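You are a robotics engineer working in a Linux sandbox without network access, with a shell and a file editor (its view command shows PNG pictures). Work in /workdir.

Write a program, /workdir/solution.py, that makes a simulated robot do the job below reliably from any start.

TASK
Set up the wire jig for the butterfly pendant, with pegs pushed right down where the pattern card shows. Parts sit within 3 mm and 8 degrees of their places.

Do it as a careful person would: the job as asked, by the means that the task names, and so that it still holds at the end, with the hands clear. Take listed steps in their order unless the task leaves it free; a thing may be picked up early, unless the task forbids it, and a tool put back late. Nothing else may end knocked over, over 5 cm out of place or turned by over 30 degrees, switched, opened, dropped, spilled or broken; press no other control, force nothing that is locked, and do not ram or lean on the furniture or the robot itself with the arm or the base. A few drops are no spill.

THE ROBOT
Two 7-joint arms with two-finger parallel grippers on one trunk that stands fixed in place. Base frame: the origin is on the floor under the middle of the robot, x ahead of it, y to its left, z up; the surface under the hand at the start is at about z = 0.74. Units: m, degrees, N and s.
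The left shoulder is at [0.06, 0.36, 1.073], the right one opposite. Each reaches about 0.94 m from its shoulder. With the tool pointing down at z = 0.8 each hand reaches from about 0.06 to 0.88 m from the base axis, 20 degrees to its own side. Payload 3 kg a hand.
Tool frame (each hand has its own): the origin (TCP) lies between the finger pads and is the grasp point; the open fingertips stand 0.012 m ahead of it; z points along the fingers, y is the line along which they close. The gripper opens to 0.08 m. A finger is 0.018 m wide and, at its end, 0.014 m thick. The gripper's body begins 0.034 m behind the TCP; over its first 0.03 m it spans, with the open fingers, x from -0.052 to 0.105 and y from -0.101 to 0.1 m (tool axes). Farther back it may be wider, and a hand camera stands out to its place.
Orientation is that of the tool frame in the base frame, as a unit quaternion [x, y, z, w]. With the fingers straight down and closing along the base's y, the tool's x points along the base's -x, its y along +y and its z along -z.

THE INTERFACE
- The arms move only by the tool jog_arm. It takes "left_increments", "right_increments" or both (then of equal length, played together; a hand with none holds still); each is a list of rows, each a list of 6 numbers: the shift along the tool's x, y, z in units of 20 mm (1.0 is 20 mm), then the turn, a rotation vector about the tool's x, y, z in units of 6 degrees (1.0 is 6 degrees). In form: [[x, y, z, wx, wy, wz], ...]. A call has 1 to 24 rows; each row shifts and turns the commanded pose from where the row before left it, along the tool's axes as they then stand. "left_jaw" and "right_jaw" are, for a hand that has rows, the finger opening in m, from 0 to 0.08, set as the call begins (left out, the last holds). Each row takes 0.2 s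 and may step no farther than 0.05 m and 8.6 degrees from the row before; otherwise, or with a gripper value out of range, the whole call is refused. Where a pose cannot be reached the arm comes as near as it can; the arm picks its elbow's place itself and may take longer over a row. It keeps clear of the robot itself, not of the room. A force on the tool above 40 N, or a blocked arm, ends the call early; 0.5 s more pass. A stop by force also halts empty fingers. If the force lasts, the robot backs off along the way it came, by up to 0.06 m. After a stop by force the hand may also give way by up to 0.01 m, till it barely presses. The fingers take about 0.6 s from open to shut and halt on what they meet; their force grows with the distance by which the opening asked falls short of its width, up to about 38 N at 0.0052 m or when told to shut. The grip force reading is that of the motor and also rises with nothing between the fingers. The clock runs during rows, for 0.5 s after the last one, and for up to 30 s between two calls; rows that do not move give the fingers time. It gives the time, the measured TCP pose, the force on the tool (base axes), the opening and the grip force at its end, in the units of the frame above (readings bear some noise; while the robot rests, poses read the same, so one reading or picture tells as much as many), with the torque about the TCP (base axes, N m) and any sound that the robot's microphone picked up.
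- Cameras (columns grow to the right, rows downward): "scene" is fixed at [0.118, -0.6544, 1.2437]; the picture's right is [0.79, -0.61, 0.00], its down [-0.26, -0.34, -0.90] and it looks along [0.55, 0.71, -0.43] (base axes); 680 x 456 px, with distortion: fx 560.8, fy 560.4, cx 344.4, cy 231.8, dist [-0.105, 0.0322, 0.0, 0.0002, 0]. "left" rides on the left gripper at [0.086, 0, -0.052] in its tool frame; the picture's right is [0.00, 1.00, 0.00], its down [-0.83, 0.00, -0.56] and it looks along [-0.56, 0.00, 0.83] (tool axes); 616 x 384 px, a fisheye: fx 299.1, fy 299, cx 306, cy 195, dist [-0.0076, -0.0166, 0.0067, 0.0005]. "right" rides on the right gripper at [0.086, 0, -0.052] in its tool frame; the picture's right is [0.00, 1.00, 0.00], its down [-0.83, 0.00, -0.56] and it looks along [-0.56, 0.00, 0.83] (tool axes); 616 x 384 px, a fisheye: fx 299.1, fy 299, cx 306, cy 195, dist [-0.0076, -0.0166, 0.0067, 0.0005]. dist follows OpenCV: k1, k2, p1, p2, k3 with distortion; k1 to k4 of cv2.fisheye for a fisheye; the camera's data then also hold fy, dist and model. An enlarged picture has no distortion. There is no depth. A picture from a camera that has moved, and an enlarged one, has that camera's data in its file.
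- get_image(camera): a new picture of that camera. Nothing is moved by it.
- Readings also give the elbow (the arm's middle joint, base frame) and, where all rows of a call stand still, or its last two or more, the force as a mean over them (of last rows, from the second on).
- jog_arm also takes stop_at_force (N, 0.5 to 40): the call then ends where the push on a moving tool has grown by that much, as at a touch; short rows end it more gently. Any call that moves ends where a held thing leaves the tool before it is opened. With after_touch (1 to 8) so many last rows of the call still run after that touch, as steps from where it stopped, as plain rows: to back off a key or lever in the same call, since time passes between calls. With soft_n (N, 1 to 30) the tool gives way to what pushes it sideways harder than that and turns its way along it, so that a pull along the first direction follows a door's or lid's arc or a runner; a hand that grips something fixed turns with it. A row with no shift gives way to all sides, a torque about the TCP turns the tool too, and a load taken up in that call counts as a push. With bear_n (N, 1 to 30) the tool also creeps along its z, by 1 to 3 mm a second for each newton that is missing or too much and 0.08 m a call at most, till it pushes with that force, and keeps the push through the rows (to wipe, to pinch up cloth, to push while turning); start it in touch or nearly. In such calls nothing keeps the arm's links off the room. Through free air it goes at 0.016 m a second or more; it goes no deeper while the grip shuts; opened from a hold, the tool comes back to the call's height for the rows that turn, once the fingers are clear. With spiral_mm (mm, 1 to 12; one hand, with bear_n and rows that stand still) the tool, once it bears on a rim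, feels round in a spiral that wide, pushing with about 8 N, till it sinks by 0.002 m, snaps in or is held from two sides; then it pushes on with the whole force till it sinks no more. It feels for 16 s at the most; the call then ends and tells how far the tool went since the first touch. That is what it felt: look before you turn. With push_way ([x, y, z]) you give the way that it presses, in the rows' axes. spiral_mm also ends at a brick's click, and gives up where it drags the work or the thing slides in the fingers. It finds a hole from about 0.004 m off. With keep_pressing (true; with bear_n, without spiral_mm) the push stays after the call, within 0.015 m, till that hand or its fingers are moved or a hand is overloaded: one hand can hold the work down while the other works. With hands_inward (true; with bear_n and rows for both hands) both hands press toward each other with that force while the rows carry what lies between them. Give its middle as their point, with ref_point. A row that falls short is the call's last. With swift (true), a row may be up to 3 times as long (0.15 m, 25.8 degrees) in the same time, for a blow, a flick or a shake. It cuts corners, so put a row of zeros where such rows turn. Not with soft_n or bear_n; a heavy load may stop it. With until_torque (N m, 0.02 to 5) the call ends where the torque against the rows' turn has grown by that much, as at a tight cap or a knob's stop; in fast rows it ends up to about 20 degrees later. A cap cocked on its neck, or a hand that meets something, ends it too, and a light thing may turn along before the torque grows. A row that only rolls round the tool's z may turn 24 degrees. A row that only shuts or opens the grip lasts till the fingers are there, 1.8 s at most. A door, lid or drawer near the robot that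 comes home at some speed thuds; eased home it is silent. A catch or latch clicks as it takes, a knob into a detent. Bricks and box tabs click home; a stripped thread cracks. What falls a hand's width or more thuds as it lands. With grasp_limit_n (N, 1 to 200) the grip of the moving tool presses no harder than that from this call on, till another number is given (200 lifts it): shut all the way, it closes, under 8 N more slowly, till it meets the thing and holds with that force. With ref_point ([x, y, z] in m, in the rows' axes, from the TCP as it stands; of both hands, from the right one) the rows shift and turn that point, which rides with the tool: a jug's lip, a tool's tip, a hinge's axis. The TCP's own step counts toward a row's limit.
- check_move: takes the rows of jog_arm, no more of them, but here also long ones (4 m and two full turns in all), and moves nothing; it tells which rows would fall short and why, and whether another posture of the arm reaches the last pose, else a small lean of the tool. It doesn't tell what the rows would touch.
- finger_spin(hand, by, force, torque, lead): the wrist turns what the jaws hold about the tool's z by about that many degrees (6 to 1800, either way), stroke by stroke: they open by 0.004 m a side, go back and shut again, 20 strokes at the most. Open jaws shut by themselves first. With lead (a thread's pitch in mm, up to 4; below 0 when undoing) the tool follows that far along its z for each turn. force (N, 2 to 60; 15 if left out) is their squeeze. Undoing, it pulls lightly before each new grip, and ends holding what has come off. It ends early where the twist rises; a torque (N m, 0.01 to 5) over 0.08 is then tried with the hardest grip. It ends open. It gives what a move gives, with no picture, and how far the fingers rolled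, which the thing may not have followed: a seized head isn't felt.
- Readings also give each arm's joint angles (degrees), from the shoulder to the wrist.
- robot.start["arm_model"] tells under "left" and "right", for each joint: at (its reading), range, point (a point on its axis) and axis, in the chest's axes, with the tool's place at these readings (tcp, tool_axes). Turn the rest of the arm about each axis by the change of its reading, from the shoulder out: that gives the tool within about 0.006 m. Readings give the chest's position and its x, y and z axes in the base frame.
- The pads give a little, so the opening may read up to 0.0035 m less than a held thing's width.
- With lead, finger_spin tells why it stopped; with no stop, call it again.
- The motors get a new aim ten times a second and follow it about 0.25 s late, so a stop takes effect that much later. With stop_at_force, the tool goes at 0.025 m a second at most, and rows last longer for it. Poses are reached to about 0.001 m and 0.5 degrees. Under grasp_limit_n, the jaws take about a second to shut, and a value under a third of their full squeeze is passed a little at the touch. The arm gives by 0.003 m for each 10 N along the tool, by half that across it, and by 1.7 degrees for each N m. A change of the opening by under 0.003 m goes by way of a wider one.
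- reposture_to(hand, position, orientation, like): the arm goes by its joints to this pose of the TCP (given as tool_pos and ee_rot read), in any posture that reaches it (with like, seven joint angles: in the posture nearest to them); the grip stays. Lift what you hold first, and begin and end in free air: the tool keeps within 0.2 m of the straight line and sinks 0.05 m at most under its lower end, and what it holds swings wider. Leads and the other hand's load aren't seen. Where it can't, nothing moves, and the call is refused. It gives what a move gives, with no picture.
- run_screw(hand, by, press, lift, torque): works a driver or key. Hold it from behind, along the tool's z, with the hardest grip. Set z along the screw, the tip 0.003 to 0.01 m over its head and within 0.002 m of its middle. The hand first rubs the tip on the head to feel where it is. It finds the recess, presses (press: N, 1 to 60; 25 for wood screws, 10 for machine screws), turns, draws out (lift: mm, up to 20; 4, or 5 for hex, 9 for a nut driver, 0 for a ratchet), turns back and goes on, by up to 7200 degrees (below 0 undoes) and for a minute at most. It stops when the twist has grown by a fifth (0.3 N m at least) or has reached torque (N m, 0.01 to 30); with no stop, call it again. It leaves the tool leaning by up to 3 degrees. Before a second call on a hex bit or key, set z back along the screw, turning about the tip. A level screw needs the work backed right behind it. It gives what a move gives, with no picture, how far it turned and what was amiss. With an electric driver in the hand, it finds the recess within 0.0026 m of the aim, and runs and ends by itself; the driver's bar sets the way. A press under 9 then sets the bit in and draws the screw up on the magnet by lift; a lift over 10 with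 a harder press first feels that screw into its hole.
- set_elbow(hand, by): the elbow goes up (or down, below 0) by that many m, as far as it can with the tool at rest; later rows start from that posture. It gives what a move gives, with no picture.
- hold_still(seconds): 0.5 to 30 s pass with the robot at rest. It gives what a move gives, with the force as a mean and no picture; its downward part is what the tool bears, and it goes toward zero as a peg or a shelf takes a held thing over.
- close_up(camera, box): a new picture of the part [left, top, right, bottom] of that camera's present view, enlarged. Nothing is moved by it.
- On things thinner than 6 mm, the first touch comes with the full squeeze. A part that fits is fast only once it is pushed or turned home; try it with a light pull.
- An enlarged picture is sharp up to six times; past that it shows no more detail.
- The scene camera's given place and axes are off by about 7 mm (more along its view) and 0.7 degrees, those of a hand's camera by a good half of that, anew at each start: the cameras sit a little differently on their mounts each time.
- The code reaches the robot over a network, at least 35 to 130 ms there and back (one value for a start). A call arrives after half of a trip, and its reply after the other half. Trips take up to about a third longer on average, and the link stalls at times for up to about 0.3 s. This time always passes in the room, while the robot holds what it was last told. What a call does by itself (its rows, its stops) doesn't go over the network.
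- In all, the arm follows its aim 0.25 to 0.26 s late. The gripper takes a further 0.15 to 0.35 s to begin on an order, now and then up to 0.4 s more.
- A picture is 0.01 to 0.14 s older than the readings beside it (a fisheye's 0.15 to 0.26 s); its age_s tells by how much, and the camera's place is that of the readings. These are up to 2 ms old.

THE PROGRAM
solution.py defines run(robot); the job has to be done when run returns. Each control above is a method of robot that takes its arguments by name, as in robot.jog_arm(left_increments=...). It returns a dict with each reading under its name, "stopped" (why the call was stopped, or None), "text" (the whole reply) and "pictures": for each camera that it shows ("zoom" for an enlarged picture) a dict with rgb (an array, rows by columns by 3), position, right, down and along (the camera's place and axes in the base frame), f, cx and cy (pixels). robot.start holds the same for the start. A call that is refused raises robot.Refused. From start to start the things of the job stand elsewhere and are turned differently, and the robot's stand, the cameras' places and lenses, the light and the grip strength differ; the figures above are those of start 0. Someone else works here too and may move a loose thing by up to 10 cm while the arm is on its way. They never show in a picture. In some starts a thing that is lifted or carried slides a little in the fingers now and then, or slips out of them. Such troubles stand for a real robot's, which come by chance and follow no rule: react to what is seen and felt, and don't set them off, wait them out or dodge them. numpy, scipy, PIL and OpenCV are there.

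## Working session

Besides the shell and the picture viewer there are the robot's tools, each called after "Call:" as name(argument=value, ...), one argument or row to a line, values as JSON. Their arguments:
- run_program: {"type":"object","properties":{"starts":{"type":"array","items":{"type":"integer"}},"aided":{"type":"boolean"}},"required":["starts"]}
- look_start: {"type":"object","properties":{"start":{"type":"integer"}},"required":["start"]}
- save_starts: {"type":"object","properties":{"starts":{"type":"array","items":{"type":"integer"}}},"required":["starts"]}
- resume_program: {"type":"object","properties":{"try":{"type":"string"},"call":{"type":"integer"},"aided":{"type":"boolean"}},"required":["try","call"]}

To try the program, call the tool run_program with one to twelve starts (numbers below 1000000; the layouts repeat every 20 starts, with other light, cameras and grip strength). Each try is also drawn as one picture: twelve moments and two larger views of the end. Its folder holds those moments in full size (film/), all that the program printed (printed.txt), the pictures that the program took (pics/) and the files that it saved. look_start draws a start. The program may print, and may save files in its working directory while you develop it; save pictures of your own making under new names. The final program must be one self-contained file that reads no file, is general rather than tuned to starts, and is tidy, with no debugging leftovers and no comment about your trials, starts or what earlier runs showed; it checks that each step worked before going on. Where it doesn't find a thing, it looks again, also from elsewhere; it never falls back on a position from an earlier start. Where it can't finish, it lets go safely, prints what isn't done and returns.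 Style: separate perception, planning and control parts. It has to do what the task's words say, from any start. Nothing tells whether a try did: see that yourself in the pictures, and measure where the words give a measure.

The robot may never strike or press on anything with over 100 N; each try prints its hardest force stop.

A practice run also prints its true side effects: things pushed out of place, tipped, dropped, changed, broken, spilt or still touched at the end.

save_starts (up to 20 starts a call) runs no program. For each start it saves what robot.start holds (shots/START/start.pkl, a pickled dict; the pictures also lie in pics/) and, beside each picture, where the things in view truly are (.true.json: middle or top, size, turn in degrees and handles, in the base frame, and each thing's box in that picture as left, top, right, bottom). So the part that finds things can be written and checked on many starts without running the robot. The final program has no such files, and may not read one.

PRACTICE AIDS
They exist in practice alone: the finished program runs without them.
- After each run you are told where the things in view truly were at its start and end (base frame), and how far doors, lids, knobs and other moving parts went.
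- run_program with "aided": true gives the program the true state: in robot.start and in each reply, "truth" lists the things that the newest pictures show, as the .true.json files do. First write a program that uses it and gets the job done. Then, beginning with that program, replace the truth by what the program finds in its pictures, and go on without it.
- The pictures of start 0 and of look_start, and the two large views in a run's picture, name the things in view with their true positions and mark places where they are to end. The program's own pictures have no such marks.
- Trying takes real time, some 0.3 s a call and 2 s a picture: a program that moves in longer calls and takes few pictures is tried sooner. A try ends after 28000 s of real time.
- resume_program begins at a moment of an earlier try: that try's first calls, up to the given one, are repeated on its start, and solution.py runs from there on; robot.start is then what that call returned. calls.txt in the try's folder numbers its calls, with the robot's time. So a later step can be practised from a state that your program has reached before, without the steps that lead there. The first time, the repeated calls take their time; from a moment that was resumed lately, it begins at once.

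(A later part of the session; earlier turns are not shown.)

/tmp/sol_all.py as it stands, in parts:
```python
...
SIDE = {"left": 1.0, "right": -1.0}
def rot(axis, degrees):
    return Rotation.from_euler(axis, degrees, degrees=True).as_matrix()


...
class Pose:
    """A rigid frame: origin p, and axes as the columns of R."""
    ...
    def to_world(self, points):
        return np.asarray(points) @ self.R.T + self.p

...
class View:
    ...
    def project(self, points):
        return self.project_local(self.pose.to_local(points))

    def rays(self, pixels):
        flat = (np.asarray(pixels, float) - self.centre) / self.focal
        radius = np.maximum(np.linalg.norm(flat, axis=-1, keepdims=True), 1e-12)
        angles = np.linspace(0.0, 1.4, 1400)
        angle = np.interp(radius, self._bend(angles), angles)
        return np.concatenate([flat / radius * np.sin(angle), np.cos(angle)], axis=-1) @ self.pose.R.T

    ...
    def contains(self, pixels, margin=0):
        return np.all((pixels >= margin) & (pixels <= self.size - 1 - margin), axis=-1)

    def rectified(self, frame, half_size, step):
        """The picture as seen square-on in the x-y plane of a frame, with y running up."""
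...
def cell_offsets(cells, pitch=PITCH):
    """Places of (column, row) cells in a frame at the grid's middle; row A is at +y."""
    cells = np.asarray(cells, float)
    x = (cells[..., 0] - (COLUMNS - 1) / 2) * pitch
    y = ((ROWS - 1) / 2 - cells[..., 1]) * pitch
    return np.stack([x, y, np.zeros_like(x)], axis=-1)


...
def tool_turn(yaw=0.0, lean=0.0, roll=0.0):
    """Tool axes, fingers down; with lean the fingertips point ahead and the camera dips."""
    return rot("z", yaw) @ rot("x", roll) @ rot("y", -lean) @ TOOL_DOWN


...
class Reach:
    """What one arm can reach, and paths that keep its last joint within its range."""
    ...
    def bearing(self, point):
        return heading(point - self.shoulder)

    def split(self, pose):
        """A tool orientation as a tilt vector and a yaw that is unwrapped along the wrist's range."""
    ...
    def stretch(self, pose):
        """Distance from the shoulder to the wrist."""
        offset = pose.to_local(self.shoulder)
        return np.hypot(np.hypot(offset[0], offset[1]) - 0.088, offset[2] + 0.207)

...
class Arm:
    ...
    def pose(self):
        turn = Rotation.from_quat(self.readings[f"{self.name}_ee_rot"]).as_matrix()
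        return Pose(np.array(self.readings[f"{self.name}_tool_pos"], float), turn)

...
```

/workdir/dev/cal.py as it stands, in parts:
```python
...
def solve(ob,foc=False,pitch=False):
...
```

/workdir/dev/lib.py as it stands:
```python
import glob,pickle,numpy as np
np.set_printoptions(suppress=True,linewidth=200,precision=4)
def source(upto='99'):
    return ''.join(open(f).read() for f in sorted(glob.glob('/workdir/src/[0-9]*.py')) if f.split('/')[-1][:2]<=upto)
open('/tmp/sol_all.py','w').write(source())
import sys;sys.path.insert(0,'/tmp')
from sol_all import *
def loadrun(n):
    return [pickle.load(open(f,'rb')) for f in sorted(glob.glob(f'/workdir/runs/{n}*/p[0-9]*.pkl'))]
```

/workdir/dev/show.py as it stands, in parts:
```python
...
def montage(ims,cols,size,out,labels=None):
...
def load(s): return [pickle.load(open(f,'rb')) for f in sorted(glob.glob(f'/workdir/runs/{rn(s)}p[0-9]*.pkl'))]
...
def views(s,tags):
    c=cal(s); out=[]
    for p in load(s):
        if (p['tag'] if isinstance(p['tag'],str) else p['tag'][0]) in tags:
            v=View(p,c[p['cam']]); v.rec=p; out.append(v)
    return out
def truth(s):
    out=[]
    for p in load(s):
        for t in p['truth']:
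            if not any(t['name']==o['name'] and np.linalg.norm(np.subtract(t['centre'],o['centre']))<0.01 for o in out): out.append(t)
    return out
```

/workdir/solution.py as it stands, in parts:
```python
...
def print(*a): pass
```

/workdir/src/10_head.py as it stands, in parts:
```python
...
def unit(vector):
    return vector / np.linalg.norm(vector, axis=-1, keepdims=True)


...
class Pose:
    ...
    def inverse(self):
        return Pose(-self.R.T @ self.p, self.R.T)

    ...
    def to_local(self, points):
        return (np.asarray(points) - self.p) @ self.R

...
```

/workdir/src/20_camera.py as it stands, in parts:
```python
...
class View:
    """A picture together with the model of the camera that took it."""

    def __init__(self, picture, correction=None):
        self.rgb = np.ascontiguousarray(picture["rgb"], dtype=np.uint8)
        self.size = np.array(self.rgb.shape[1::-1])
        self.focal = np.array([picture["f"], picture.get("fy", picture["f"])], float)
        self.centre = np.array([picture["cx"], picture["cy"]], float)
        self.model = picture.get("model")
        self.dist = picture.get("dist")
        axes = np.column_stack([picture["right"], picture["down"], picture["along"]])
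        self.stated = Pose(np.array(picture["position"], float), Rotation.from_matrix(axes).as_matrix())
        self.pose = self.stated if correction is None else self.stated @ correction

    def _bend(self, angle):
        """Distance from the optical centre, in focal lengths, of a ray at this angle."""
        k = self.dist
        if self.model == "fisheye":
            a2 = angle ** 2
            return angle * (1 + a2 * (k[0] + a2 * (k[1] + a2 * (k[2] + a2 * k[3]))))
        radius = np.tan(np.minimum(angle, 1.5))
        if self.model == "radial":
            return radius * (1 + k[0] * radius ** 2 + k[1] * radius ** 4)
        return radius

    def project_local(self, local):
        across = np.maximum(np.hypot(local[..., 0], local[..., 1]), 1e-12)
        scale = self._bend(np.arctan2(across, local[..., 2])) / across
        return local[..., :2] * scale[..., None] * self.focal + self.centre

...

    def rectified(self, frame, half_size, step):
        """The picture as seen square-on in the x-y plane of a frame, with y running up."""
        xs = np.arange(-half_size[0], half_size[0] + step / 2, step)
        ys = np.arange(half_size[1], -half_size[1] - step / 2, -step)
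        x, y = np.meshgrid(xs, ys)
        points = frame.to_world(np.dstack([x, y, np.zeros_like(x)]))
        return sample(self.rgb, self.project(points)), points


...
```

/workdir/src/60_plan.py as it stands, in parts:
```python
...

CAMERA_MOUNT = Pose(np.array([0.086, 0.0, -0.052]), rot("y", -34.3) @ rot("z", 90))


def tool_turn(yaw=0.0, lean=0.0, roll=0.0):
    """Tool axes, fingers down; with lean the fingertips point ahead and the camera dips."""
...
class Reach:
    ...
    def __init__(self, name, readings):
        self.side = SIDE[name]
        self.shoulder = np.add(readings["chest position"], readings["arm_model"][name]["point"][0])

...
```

View /workdir/dev/v1.png

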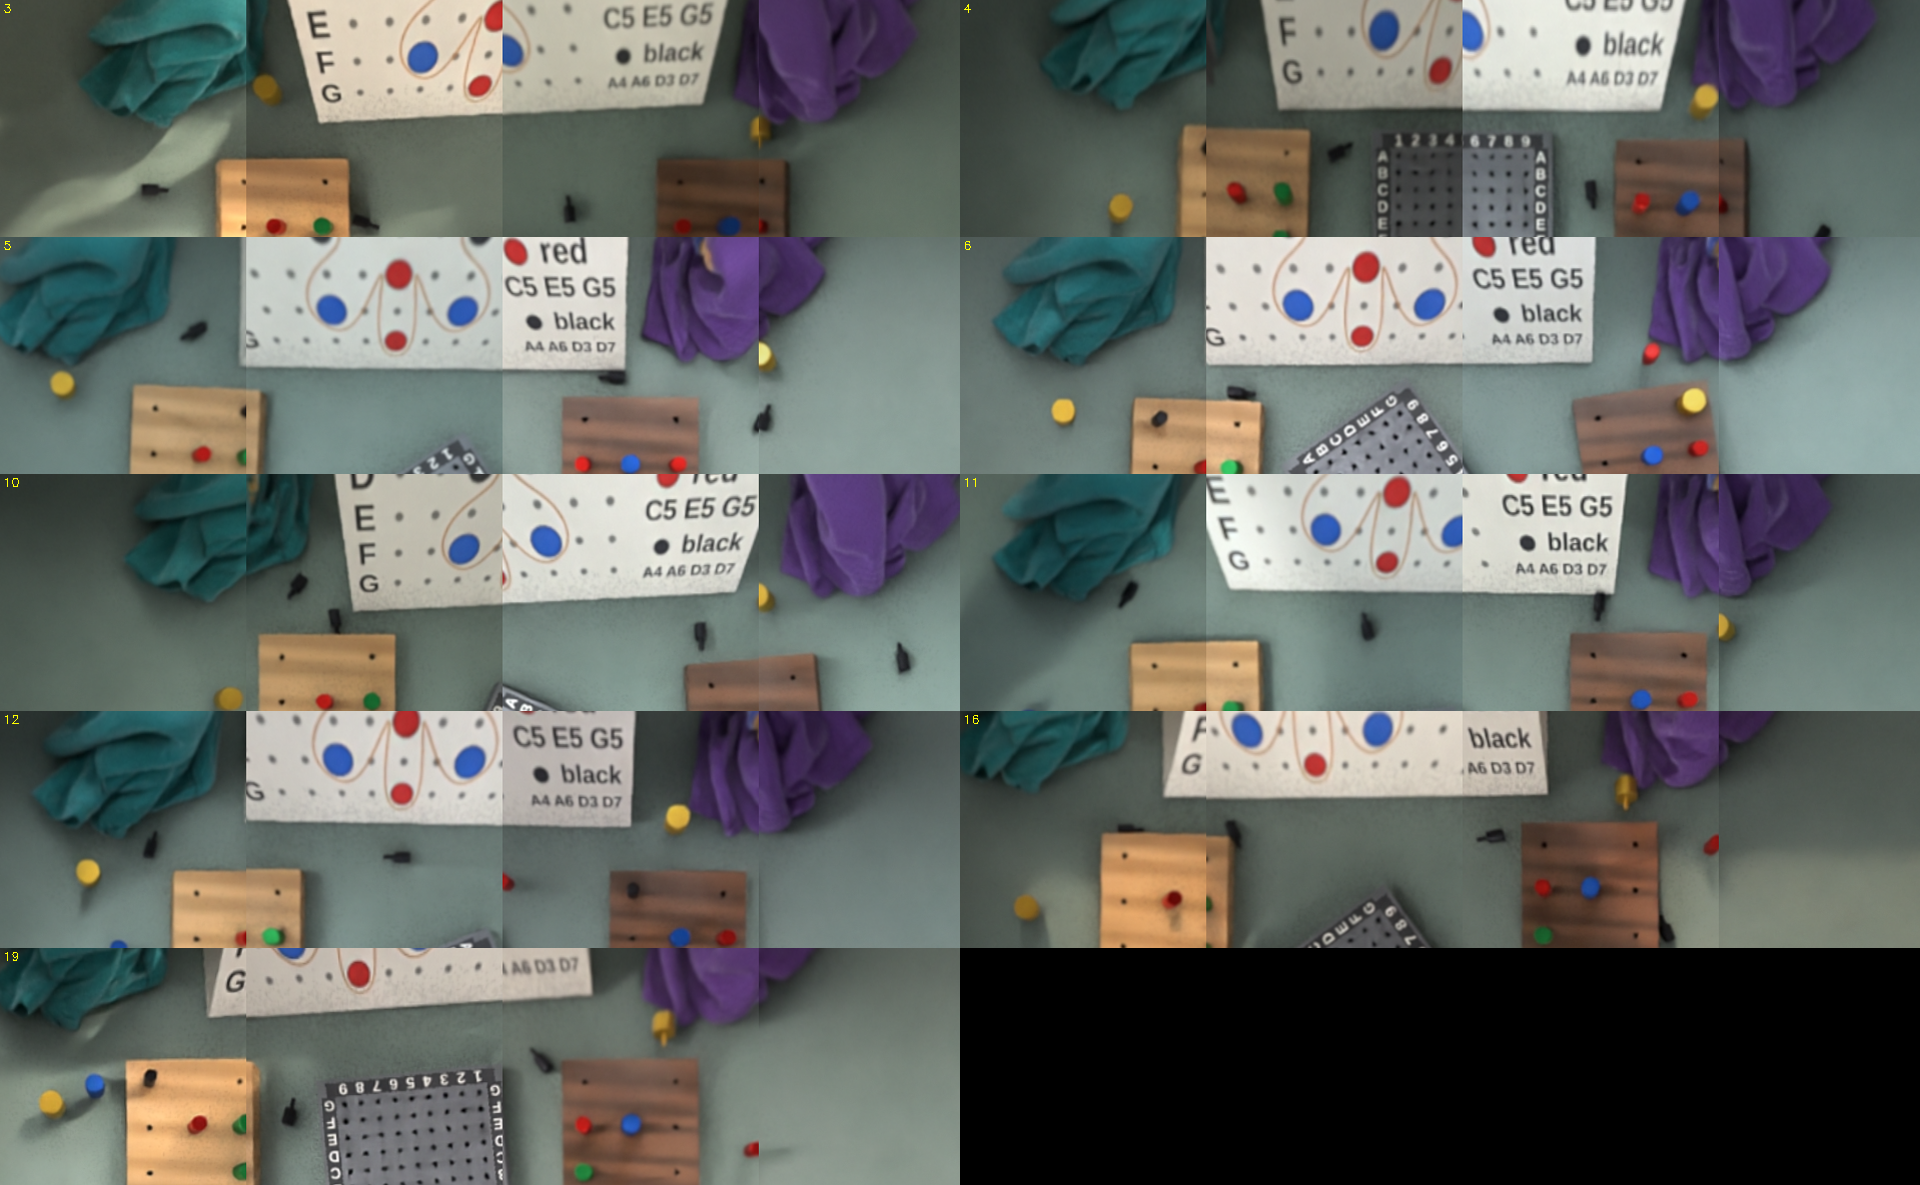

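```bash
cd /workdir/dev && python -c "
from show import *
ims=[];lab=[]
for s in (0,3,5,7,11,14,16,19):
    for v in views(s,['peg']):
        ims.append(v.rgb[120:-120,120:-120]);lab.append(f'{s} '+v.rec['tag'][1]['name'][:5])
montage(ims,11,170,'v1.png',lab)
"
```

```text
(no output)
```

View /workdir/dev/v1.png

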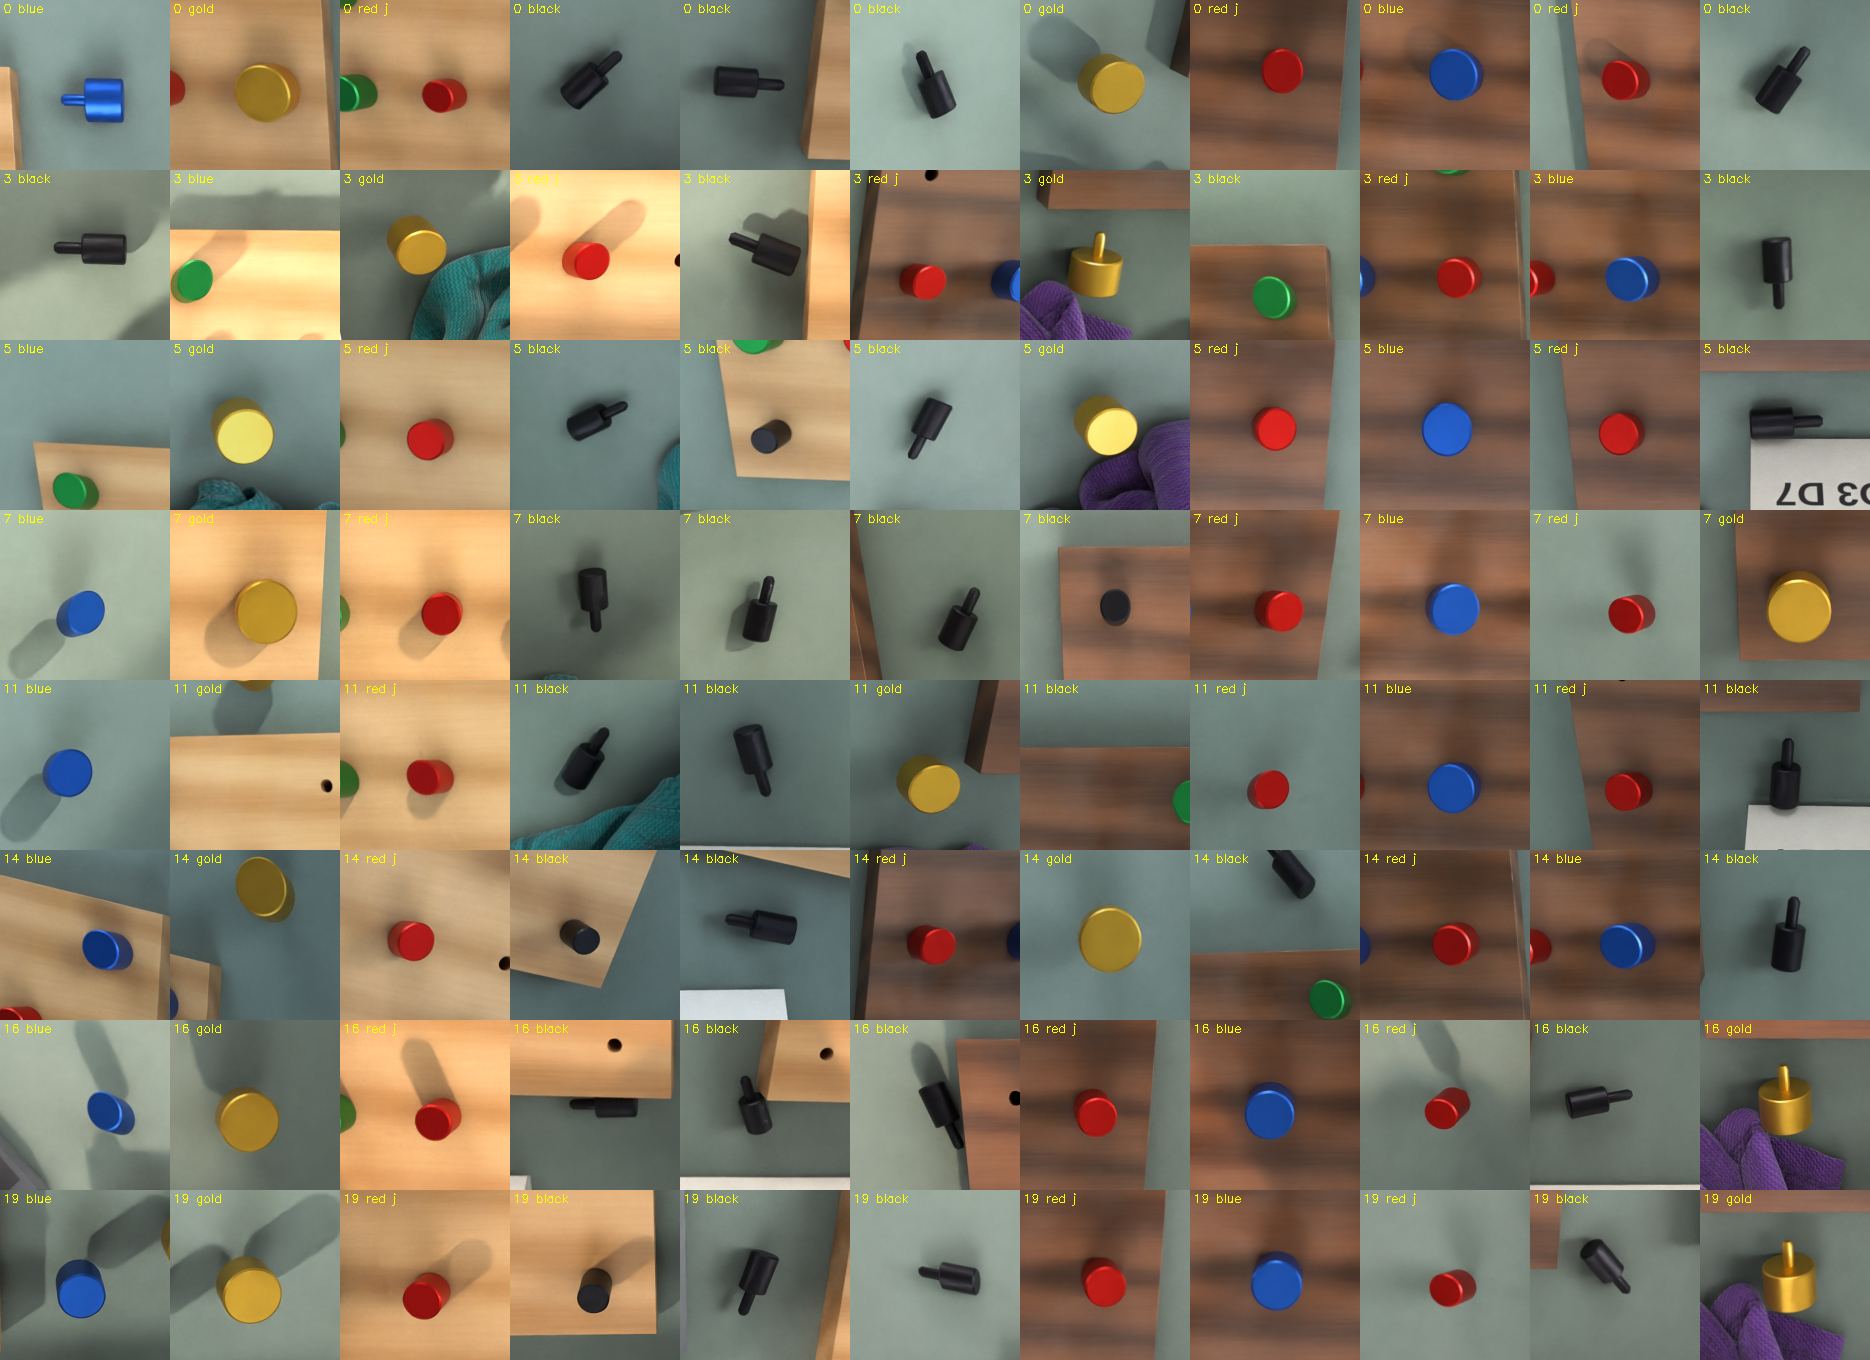

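```bash
cd /workdir/dev && cat > t_col.py <<'EOF'
from show import *
import collections
S=collections.defaultdict(list)
rng=np.random.default_rng(0)
for s in range(20):
    T=truth(s)
    for v in views(s,['peg','survey']):
        z='z' if v.model!='fisheye' else 'f'
        hsv=cv2.cvtColor(v.rgb.astype(np.float32)/255,cv2.COLOR_RGB2HSV)
        for t in T:
            c=np.array(t['centre']);n=t['name'].split()[0]
            if 'jig peg' in t['name']:
                if t['tilt']>45: pts=c+rng.normal(size=(10,3))*0.0005
                else: pts=c+[0,0,.006]+rng.uniform(-1,1,size=(30,3))*[.003,.003,.006]
            elif 'block' in t['name']:
                pts=c+[0,0,.009]+(rng.uniform(-1,1,size=(60,3))*[.06,.06,0])@rot('z',t['yaw']).T
                pts=pts[[min(np.linalg.norm(p[:2]-np.array(o['centre'][:2])) for o in T if 'jig peg' in o['name'])>0.03 for p in pts]]
            else: continue
            if len(pts)==0 or np.linalg.norm(c[:2]-v.pose.p[:2])>0.2: continue
            uv=v.project(pts);ok=v.contains(uv)&((uv[:,1]<250)|(z=='z'))
            uv=uv[ok].round().astype(int);S[n,z]+=list(hsv[uv[:,1],uv[:,0]])
for k in sorted(S):
    a=np.array(S[k]);a[:,0]=(a[:,0]+40)%360-40
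    print(k,len(a),*[np.round(np.percentile(a[:,i],[2,10,50,90,98]),2) for i in range(3)])
EOF
python t_col.py
```

```text
('black', 'f') 1361 [-34.8   0.  216.  276.  300. ] [0.02 0.03 0.09 0.2  0.31] [0.07 0.09 0.14 0.2  0.23]
('black', 'z') 1729 [-13.32  27.69 240.   280.   300.  ] [0.03 0.05 0.11 0.24 0.47] [0.07 0.1  0.16 0.24 0.29]
('blue', 'f') 1578 [216.69 217.23 218.69 219.84 220.73] [0.72 0.76 0.8  0.84 0.87] [0.34 0.45 0.6  0.89 0.98]
('blue', 'z') 2172 [216.07 217.73 219.   219.68 220.15] [0.71 0.79 0.81 0.84 0.88] [0.43 0.51 0.66 0.9  0.98]
('dark', 'f') 793 [12.69 17.78 20.53 23.6  25.28] [0.23 0.29 0.38 0.47 0.51] [0.24 0.3  0.44 0.57 0.64]
('dark', 'z') 1129 [12.17 17.5  20.62 23.33 24.54] [0.23 0.28 0.39 0.47 0.52] [0.31 0.36 0.47 0.59 0.65]
('gold', 'f') 1296 [39.11 40.65 43.57 50.87 60.  ] [0.32 0.57 0.71 0.76 0.8 ] [0.45 0.53 0.78 1.   1.  ]
('gold', 'z') 1666 [39.61 41.4  44.33 55.1  60.  ] [0.46 0.53 0.72 0.77 0.79] [0.48 0.58 0.88 1.   1.  ]
('green', 'f') 2853 [120.   131.81 137.14 139.84 142.5 ] [0.56 0.64 0.73 0.78 0.81] [0.29 0.34 0.46 0.79 0.97]
('green', 'z') 2359 [119.1  134.81 137.4  140.   141.09] [0.64 0.73 0.76 0.79 0.81] [0.33 0.35 0.49 0.67 0.78]
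('pale', 'f') 856 [28.48 29.29 31.06 33.88 38.69] [0.36 0.38 0.44 0.52 0.54] [0.49 0.6  0.78 0.94 1.  ]
('pale', 'z') 853 [28.54 29.57 31.72 34.93 46.73] [0.33 0.37 0.44 0.51 0.55] [0.62 0.69 0.83 0.99 1.  ]
('red', 'f') 2450 [0.   0.7  1.63 2.79 4.44] [0.73 0.8  0.86 0.9  0.93] [0.37 0.44 0.62 0.91 1.  ]
('red', 'z') 3266 [0.34 0.67 1.43 2.25 4.12] [0.71 0.83 0.87 0.9  0.92] [0.44 0.51 0.68 0.93 1.  ]
```

```bash
cd /workdir/dev && cat > t_card0.py <<'EOF'
from show import *
def tri(vs,uvs):
    A=0;b=0
    for v,uv in zip(vs,uvs):
        r=v.rays(np.array(uv));M=np.eye(3)-np.outer(r,r);A=A+M;b=b+M@v.pose.p
    return np.linalg.solve(A,b)
ims=[]
for s in range(20):
    V=views(s,['card']);U=[]
    for v in V:
        hsv=cv2.cvtColor(v.rgb.astype(np.float32)/255,cv2.COLOR_RGB2HSV);H,S,Vv=np.moveaxis(hsv,2,0)
        out={}
        for n,m in (('gold',(H>36)&(H<60)&(S>.45)),('blue',(H>205)&(H<230)&(S>.5)),('red',((H<10)|(H>350))&(S>.55))):
            m=cv2.morphologyEx(m.astype(np.uint8),cv2.MORPH_OPEN,np.ones((3,3)))
            k,l,st,ce=cv2.connectedComponentsWithStats(m);o=[]
            for i in range(1,k):
                ring=cv2.dilate((l==i).astype(np.uint8),np.ones((11,11)))-cv2.dilate((l==i).astype(np.uint8),np.ones((5,5)))
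                if st[i,4]>30 and np.median(S[ring>0])<.2 and np.median(Vv[ring>0])>.6 and np.median(H[ring>0])<75 and 105<ce[i][1]<290: o.append(ce[i])
            out[n]=sorted(o,key=lambda c:c[0])[1:]
        out['red'].sort(key=lambda c:c[1])
        U.append(out['gold']+out['blue']+out['red'])
    if len(U[0])!=7 or len(U[1])!=7: print(s,'x');continue
    cells=[(7,1),(1,1),(6,5),(2,5),(4,6),(4,4),(4,2)]
    def fr(x): return Pose(x[:3],rot('z',x[3]-90)@rot('x',x[4]))
    f=lambda x:np.concatenate([(v.project(fr(x).to_world(cell_offsets(cells,x[5])))-u).ravel() for v,u in zip(V,U)])
    r=least_squares(f,[.85,.05,.85,0,60,.03]);print(s,np.round(r.x,4),np.round(np.std(r.fun),2))
    if s in(1,7): ims.append(V[1].rectified(fr(r.x),(.3,.2),.0005)[0])
montage(ims,2,900,'v1.png')
EOF
python t_card0.py
```

```text
0 x
1 [ 0.8439 -0.0013  0.852  -1.9993 59.9922  0.0298] 0.41
2 [ 0.8518  0.0905  0.852   2.0565 60.0525  0.0297] 0.11
3 [ 0.8512  0.0349  0.8523  2.8457 59.9995  0.0297] 0.22
4 x
5 x
6 x
7 [ 0.8357  0.1811  0.8526  1.2737 60.0453  0.0297] 0.11
8 x
9 [ 0.8537  0.116   0.8494  2.3982 60.0197  0.0302] 0.19
10 x
11 x
12 x
13 [ 0.8601  0.1678  0.8524 -3.025  59.9522  0.0297] 0.14
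14 x
15 [ 0.9375  0.1305  0.8444  2.7583 60.1821  0.0309] 0.15
16 [ 0.8774  0.1555  0.8533  0.9261 59.6844  0.0294] 0.19
17 x
18 x
19 x
```

View /workdir/dev/v1.png

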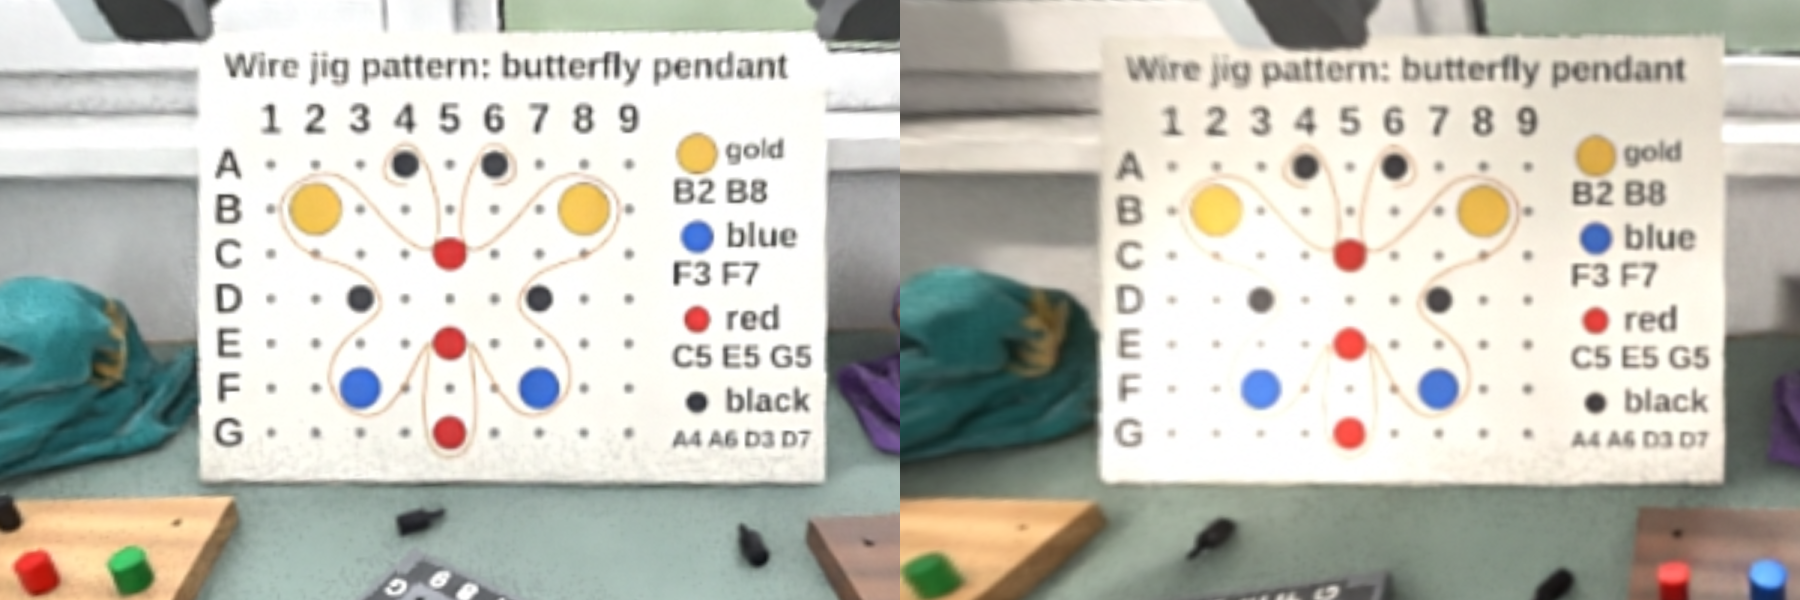

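```bash
cd /workdir/dev && cat > t_reach.py <<'EOF'
from show import *
PAT={'gold':[(1,1),(7,1)],'blue':[(2,5),(6,5)],'red':[(4,2),(4,4),(4,6)],'black':[(3,0),(5,0),(2,3),(6,3)]}
for s in range(20):
    st=pickle.load(open(f'../shots/{s}/start.pkl','rb'));T=truth(s)
    R={h:Reach(h,st) for h in SIDE}
    def need(h,p):
        for lean in range(0,40,1):
            if R[h].stretch(Pose(p,tool_turn(R[h].bearing(p),lean)))<0.705: return lean
        return 99
    pl=[t for t in T if 'plate' in t['name']][0];F=Pose(np.array(pl['centre']),rot('z',pl['yaw']))
    hs=[F.to_world(cell_offsets(c))+[0,0,.025] for cs in PAT.values() for c in cs]
    print(s,pl['centre'][:2],'L',[need('left',p) for p in hs],'R',[need('right',p) for p in hs],'pegs',sorted([min(need(h,np.array(t['centre'])+[0,0,.01]) for h in SIDE) for t in T if 'jig peg' in t['name']])[-3:],len(T))
EOF
python t_reach.py; python -c "
import pickle
st=pickle.load(open('/workdir/shots/0/start.pkl','rb'));print(st['arm_model']['left']);print(st['arm_model']['right']['range'])"
```

```text
0 [0.583, 0.028] L [0, 0, 0, 0, 0, 0, 0, 0, 0, 0, 0] R [0, 0, 0, 0, 0, 0, 0, 0, 0, 0, 0] pegs [0, 0, 0] 20
1 [0.587, -0.024] L [0, 0, 0, 0, 0, 0, 0, 0, 0, 0, 0] R [0, 0, 0, 0, 0, 0, 0, 0, 0, 0, 0] pegs [0, 0, 0] 20
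2 [0.641, 0.046] L [0, 0, 0, 0, 0, 0, 0, 0, 0, 0, 0] R [0, 0, 0, 0, 0, 0, 0, 0, 0, 0, 0] pegs [0, 0, 0] 20
3 [0.526, -0.042] L [0, 0, 0, 0, 0, 0, 0, 0, 0, 0, 0] R [0, 0, 0, 0, 0, 0, 0, 0, 0, 0, 0] pegs [0, 0, 0] 20
4 [0.77, 0.0] L [6, 24, 0, 0, 8, 0, 0, 17, 24, 0, 9] R [24, 6, 0, 0, 8, 0, 0, 24, 17, 9, 0] pegs [0, 8, 13] 20
5 [0.583, 0.084] L [0, 0, 0, 0, 0, 0, 0, 0, 0, 0, 0] R [0, 0, 0, 0, 0, 0, 0, 0, 0, 0, 0] pegs [0, 0, 0] 20
6 [0.635, 0.073] L [0, 0, 0, 0, 0, 0, 0, 0, 0, 0, 0] R [0, 0, 0, 0, 0, 0, 0, 0, 0, 0, 0] pegs [0, 0, 0] 20
7 [0.574, 0.174] L [0, 0, 0, 0, 0, 0, 0, 0, 0, 0, 0] R [0, 6, 0, 0, 0, 0, 0, 0, 1, 0, 0] pegs [0, 0, 0] 20
8 [0.6, 0.131] L [0, 0, 0, 0, 0, 0, 0, 0, 0, 0, 0] R [0, 0, 0, 0, 0, 0, 0, 0, 0, 0, 0] pegs [0, 0, 0] 20
9 [0.527, 0.05] L [0, 0, 0, 0, 0, 0, 0, 0, 0, 0, 0] R [0, 0, 0, 0, 0, 0, 0, 0, 0, 0, 0] pegs [0, 0, 0] 20
10 [0.567, -0.027] L [0, 0, 0, 0, 0, 0, 0, 0, 0, 0, 0] R [0, 0, 0, 0, 0, 0, 0, 0, 0, 0, 0] pegs [0, 0, 0] 20
11 [0.555, 0.08] L [0, 0, 0, 0, 0, 0, 0, 0, 0, 0, 0] R [0, 0, 0, 0, 0, 0, 0, 0, 0, 0, 0] pegs [0, 0, 0] 20
12 [0.558, 0.056] L [0, 0, 0, 0, 0, 0, 0, 0, 0, 0, 0] R [0, 0, 0, 0, 0, 0, 0, 0, 0, 0, 0] pegs [0, 0, 0] 20
13 [0.531, 0.149] L [0, 0, 0, 0, 0, 0, 0, 0, 0, 0, 0] R [0, 0, 0, 0, 0, 0, 0, 0, 0, 0, 0] pegs [0, 0, 0] 20
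14 [0.596, 0.007] L [0, 0, 0, 0, 0, 0, 0, 0, 0, 0, 0] R [0, 0, 0, 0, 0, 0, 0, 0, 0, 0, 0] pegs [0, 0, 0] 20
15 [0.608, 0.106] L [0, 0, 0, 0, 0, 0, 0, 0, 0, 0, 0] R [0, 0, 0, 0, 0, 0, 0, 0, 0, 0, 0] pegs [0, 0, 8] 20
16 [0.599, 0.095] L [0, 0, 0, 0, 0, 0, 0, 0, 0, 0, 0] R [0, 0, 0, 0, 0, 0, 0, 0, 0, 0, 0] pegs [0, 0, 3] 20
17 [0.676, -0.035] L [0, 0, 0, 0, 0, 0, 0, 0, 0, 0, 0] R [0, 0, 0, 0, 0, 0, 0, 0, 0, 0, 0] pegs [0, 0, 0] 20
18 [0.627, 0.123] L [0, 0, 0, 0, 0, 0, 0, 0, 0, 0, 0] R [0, 7, 0, 0, 0, 0, 0, 0, 3, 0, 0] pegs [0, 7, 13] 20
19 [0.698, 0.095] L [0, 0, 0, 0, 0, 0, 0, 0, 0, 0, 0] R [0, 0, 4, 16, 0, 4, 15, 0, 0, 0, 5] pegs [0, 1, 7] 20
{'at': [7.38, -6.31, 6.2, 126.5, 0.79, 59.77, 13.16], 'range': [[-164.0, 164.0], [-99.0, 99.0], [-164.0, 164.0], [6.0, 174.0], [-164.0, 164.0], [-33.0, 179.0], [-209.0, 119.0]], 'point': [[0.06, 0.36, 0.0], [0.06, 0.36, 0.0], [0.0256, 0.3645, 0.3141], [0.1053, 0.3451, 0.3231], [0.4685, 0.2591, 0.2011], [0.4685, 0.2591, 0.2011], [0.5543, 0.2391, 0.0941]], 'axis': [[0.0, 0.0, -1.0], [0.1284, 0.9917, 0.0], [0.109, -0.0141, -0.9939], [0.2342, 0.9721, 0.0119], [-0.8414, 0.1966, 0.5034], [0.2275, 0.9738, -0.0001], [-0.0001, 0.0001, 1.0]], 'slides': [False, False, False, False, False, False, False], 'tcp': [0.5543, 0.2391, -0.0059], 'tool_axes': [[-1.0, -0.0001, -0.0001], [-0.0001, 1.0, -0.0001], [0.0001, -0.0001, -1.0]]}
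[[-164.0, 164.0], [-99.0, 99.0], [-164.0, 164.0], [6.0, 174.0], [-164.0, 164.0], [-33.0, 179.0], [-209.0, 119.0]]
```

```bash
cd /workdir && python - <<'EOF'
import re
s=open('src/20_camera.py').read()
s=s.replace('''    def __init__(self, picture, correction=None):
''','''    def __init__(self, picture, opening, correction=None):
        self.opening = opening
''')
s=s.replace('''        self.pose = self.stated if correction is None else self.stated @ correction
''','''        self.tool = self.stated @ CAMERA_MOUNT.inverse()
        self.pose = self.stated if correction is None else self.stated @ correction
''')
s=s.replace('''    """A picture together with the model of the camera that took it."""''','''    """A hand camera's picture together with the model of that camera."""''')
s=s.replace('''        radius = np.tan(np.minimum(angle, 1.5))
        if self.model == "radial":
            return radius * (1 + k[0] * radius ** 2 + k[1] * radius ** 4)
        return radius
''','''        return np.tan(np.minimum(angle, 1.5))
''')
s=s.replace('''    def rectified(self''','''    def sees(self, points):
        """Which points lie in the picture without the camera's own hand before them."""
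        local = self.pose.to_local(points)
        seen = self.contains(self.project_local(local), 1) & (unit(local)[..., 2] > 0.53)
        eye, points = self.tool.to_local(self.pose.p), self.tool.to_local(points)
        for x, reach, inner in ((0.011, 0.014, self.opening / 2 - 0.002), (-0.011, 0.014, self.opening / 2 - 0.002),
                                (0.022, -0.028, -1.0)):
            share = (eye[0] - x) / np.maximum(eye[0] - points[..., :1], 1e-6)
            crossing = eye + share * (points - eye)
            across = np.abs(crossing[..., 1])
            outer = self.opening / 2 + 0.022 + 1.5 * (0.014 - crossing[..., 2])
            seen &= (crossing[..., 2] > reach) | (across < inner) | (across > outer)
        return seen

    def rectified(self''')
open('src/20_camera.py','w').write(s)
s=open('src/60_plan.py').read()
line='CAMERA_MOUNT = Pose(np.array([0.086, 0.0, -0.052]), rot("y", -34.3) @ rot("z", 90))\n\n\n'
s=s.replace(line,'');open('src/60_plan.py','w').write(s)
open('src/10_head.py','a').write(line)
s=open('dev/show.py').read().replace("View(p,c[p['cam']])","View(p,p['state'][p['cam']+'_grip_width'],c[p['cam']])");open('dev/show.py','w').write(s)
EOF
cd dev && python -c "
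from show import *
for s in range(0,20,3):
  for v in views(s,['survey'])[::4]:
    h=v.rec['cam'];st=v.rec['state'];T=Pose(np.array(st[h+'_tool_pos']),Rotation.from_quat(st[h+'_ee_rot']).as_matrix())
    d=T.inverse()@v.stated;e=T.inverse()@v.tool
    print(s,h,d.p,Rotation.from_matrix(e.R).as_rotvec(degrees=True),v.focal,v.size)
ims=[]
for s in (0,3,7,14,15,18):
  for v in views(s,['survey'])[1::4]:
    im,pts=v.rectified(Pose(np.array([0.7,v.pose.p[1],0.74]),rot('z',-90)),(0.45,0.45),0.003)
    ok=v.sees(pts);f=cv2.GaussianBlur(im.astype(np.float32),(0,0),1)+3
    a=(f[...,1]-(f[...,0]+f[...,2])/2)/f.mean(2);b=(f[...,0]-f[...,2])/f.mean(2)
    ims+=[im*(0.4+0.6*ok[...,None]),np.dstack([128+a*800,128+b*400,128+0*a])]
montage(ims,6,300,'v1.png')
"
```

```text
0 left [ 0.0866  0.     -0.052 ] [-0.0271 -0.025   0.0776] [299.1 299. ] [616 384]
0 right [ 0.0868 -0.0006 -0.0515] [-0.0679 -0.1073  0.0713] [299.1 299. ] [616 384]
3 left [ 0.0862 -0.0004 -0.0524] [-0.0754  0.1559  0.0015] [299.1 299. ] [616 384]
3 right [ 0.0861 -0.0005 -0.0517] [-0.0058  0.0845  0.0849] [299.1 299. ] [616 384]
6 left [ 0.0867 -0.0002 -0.0516] [ 0.0251  0.0623 -0.0657] [299.1 299. ] [616 384]
6 right [ 0.0876 -0.0006 -0.0516] [-0.0456  0.0942 -0.0134] [299.1 299. ] [616 384]
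9 left [ 0.0863  0.0005 -0.052 ] [0.0496 0.1319 0.0739] [299.1 299. ] [616 384]
9 right [ 0.0866  0.0005 -0.0518] [-0.0777  0.0783  0.0047] [299.1 299. ] [616 384]
12 left [ 0.0867  0.0002 -0.0523] [-0.1347  0.0867  0.0566] [299.1 299. ] [616 384]
12 right [ 0.0873 -0.0003 -0.0516] [-0.0653  0.007   0.0154] [299.1 299. ] [616 384]
15 left [ 0.0893 -0.0001 -0.05  ] [0.1287 0.023  0.006 ] [299.1 299. ] [616 384]
15 right [ 0.0856 -0.0003 -0.0516] [ 0.0466  0.0218 -0.0632] [299.1 299. ] [616 384]
18 left [ 0.0863  0.0002 -0.0517] [0.1167 0.0193 0.0059] [299.1 299. ] [616 384]
18 right [ 0.0859 -0.0006 -0.0522] [ 0.0014  0.1789 -0.0447] [299.1 299. ] [616 384]
```

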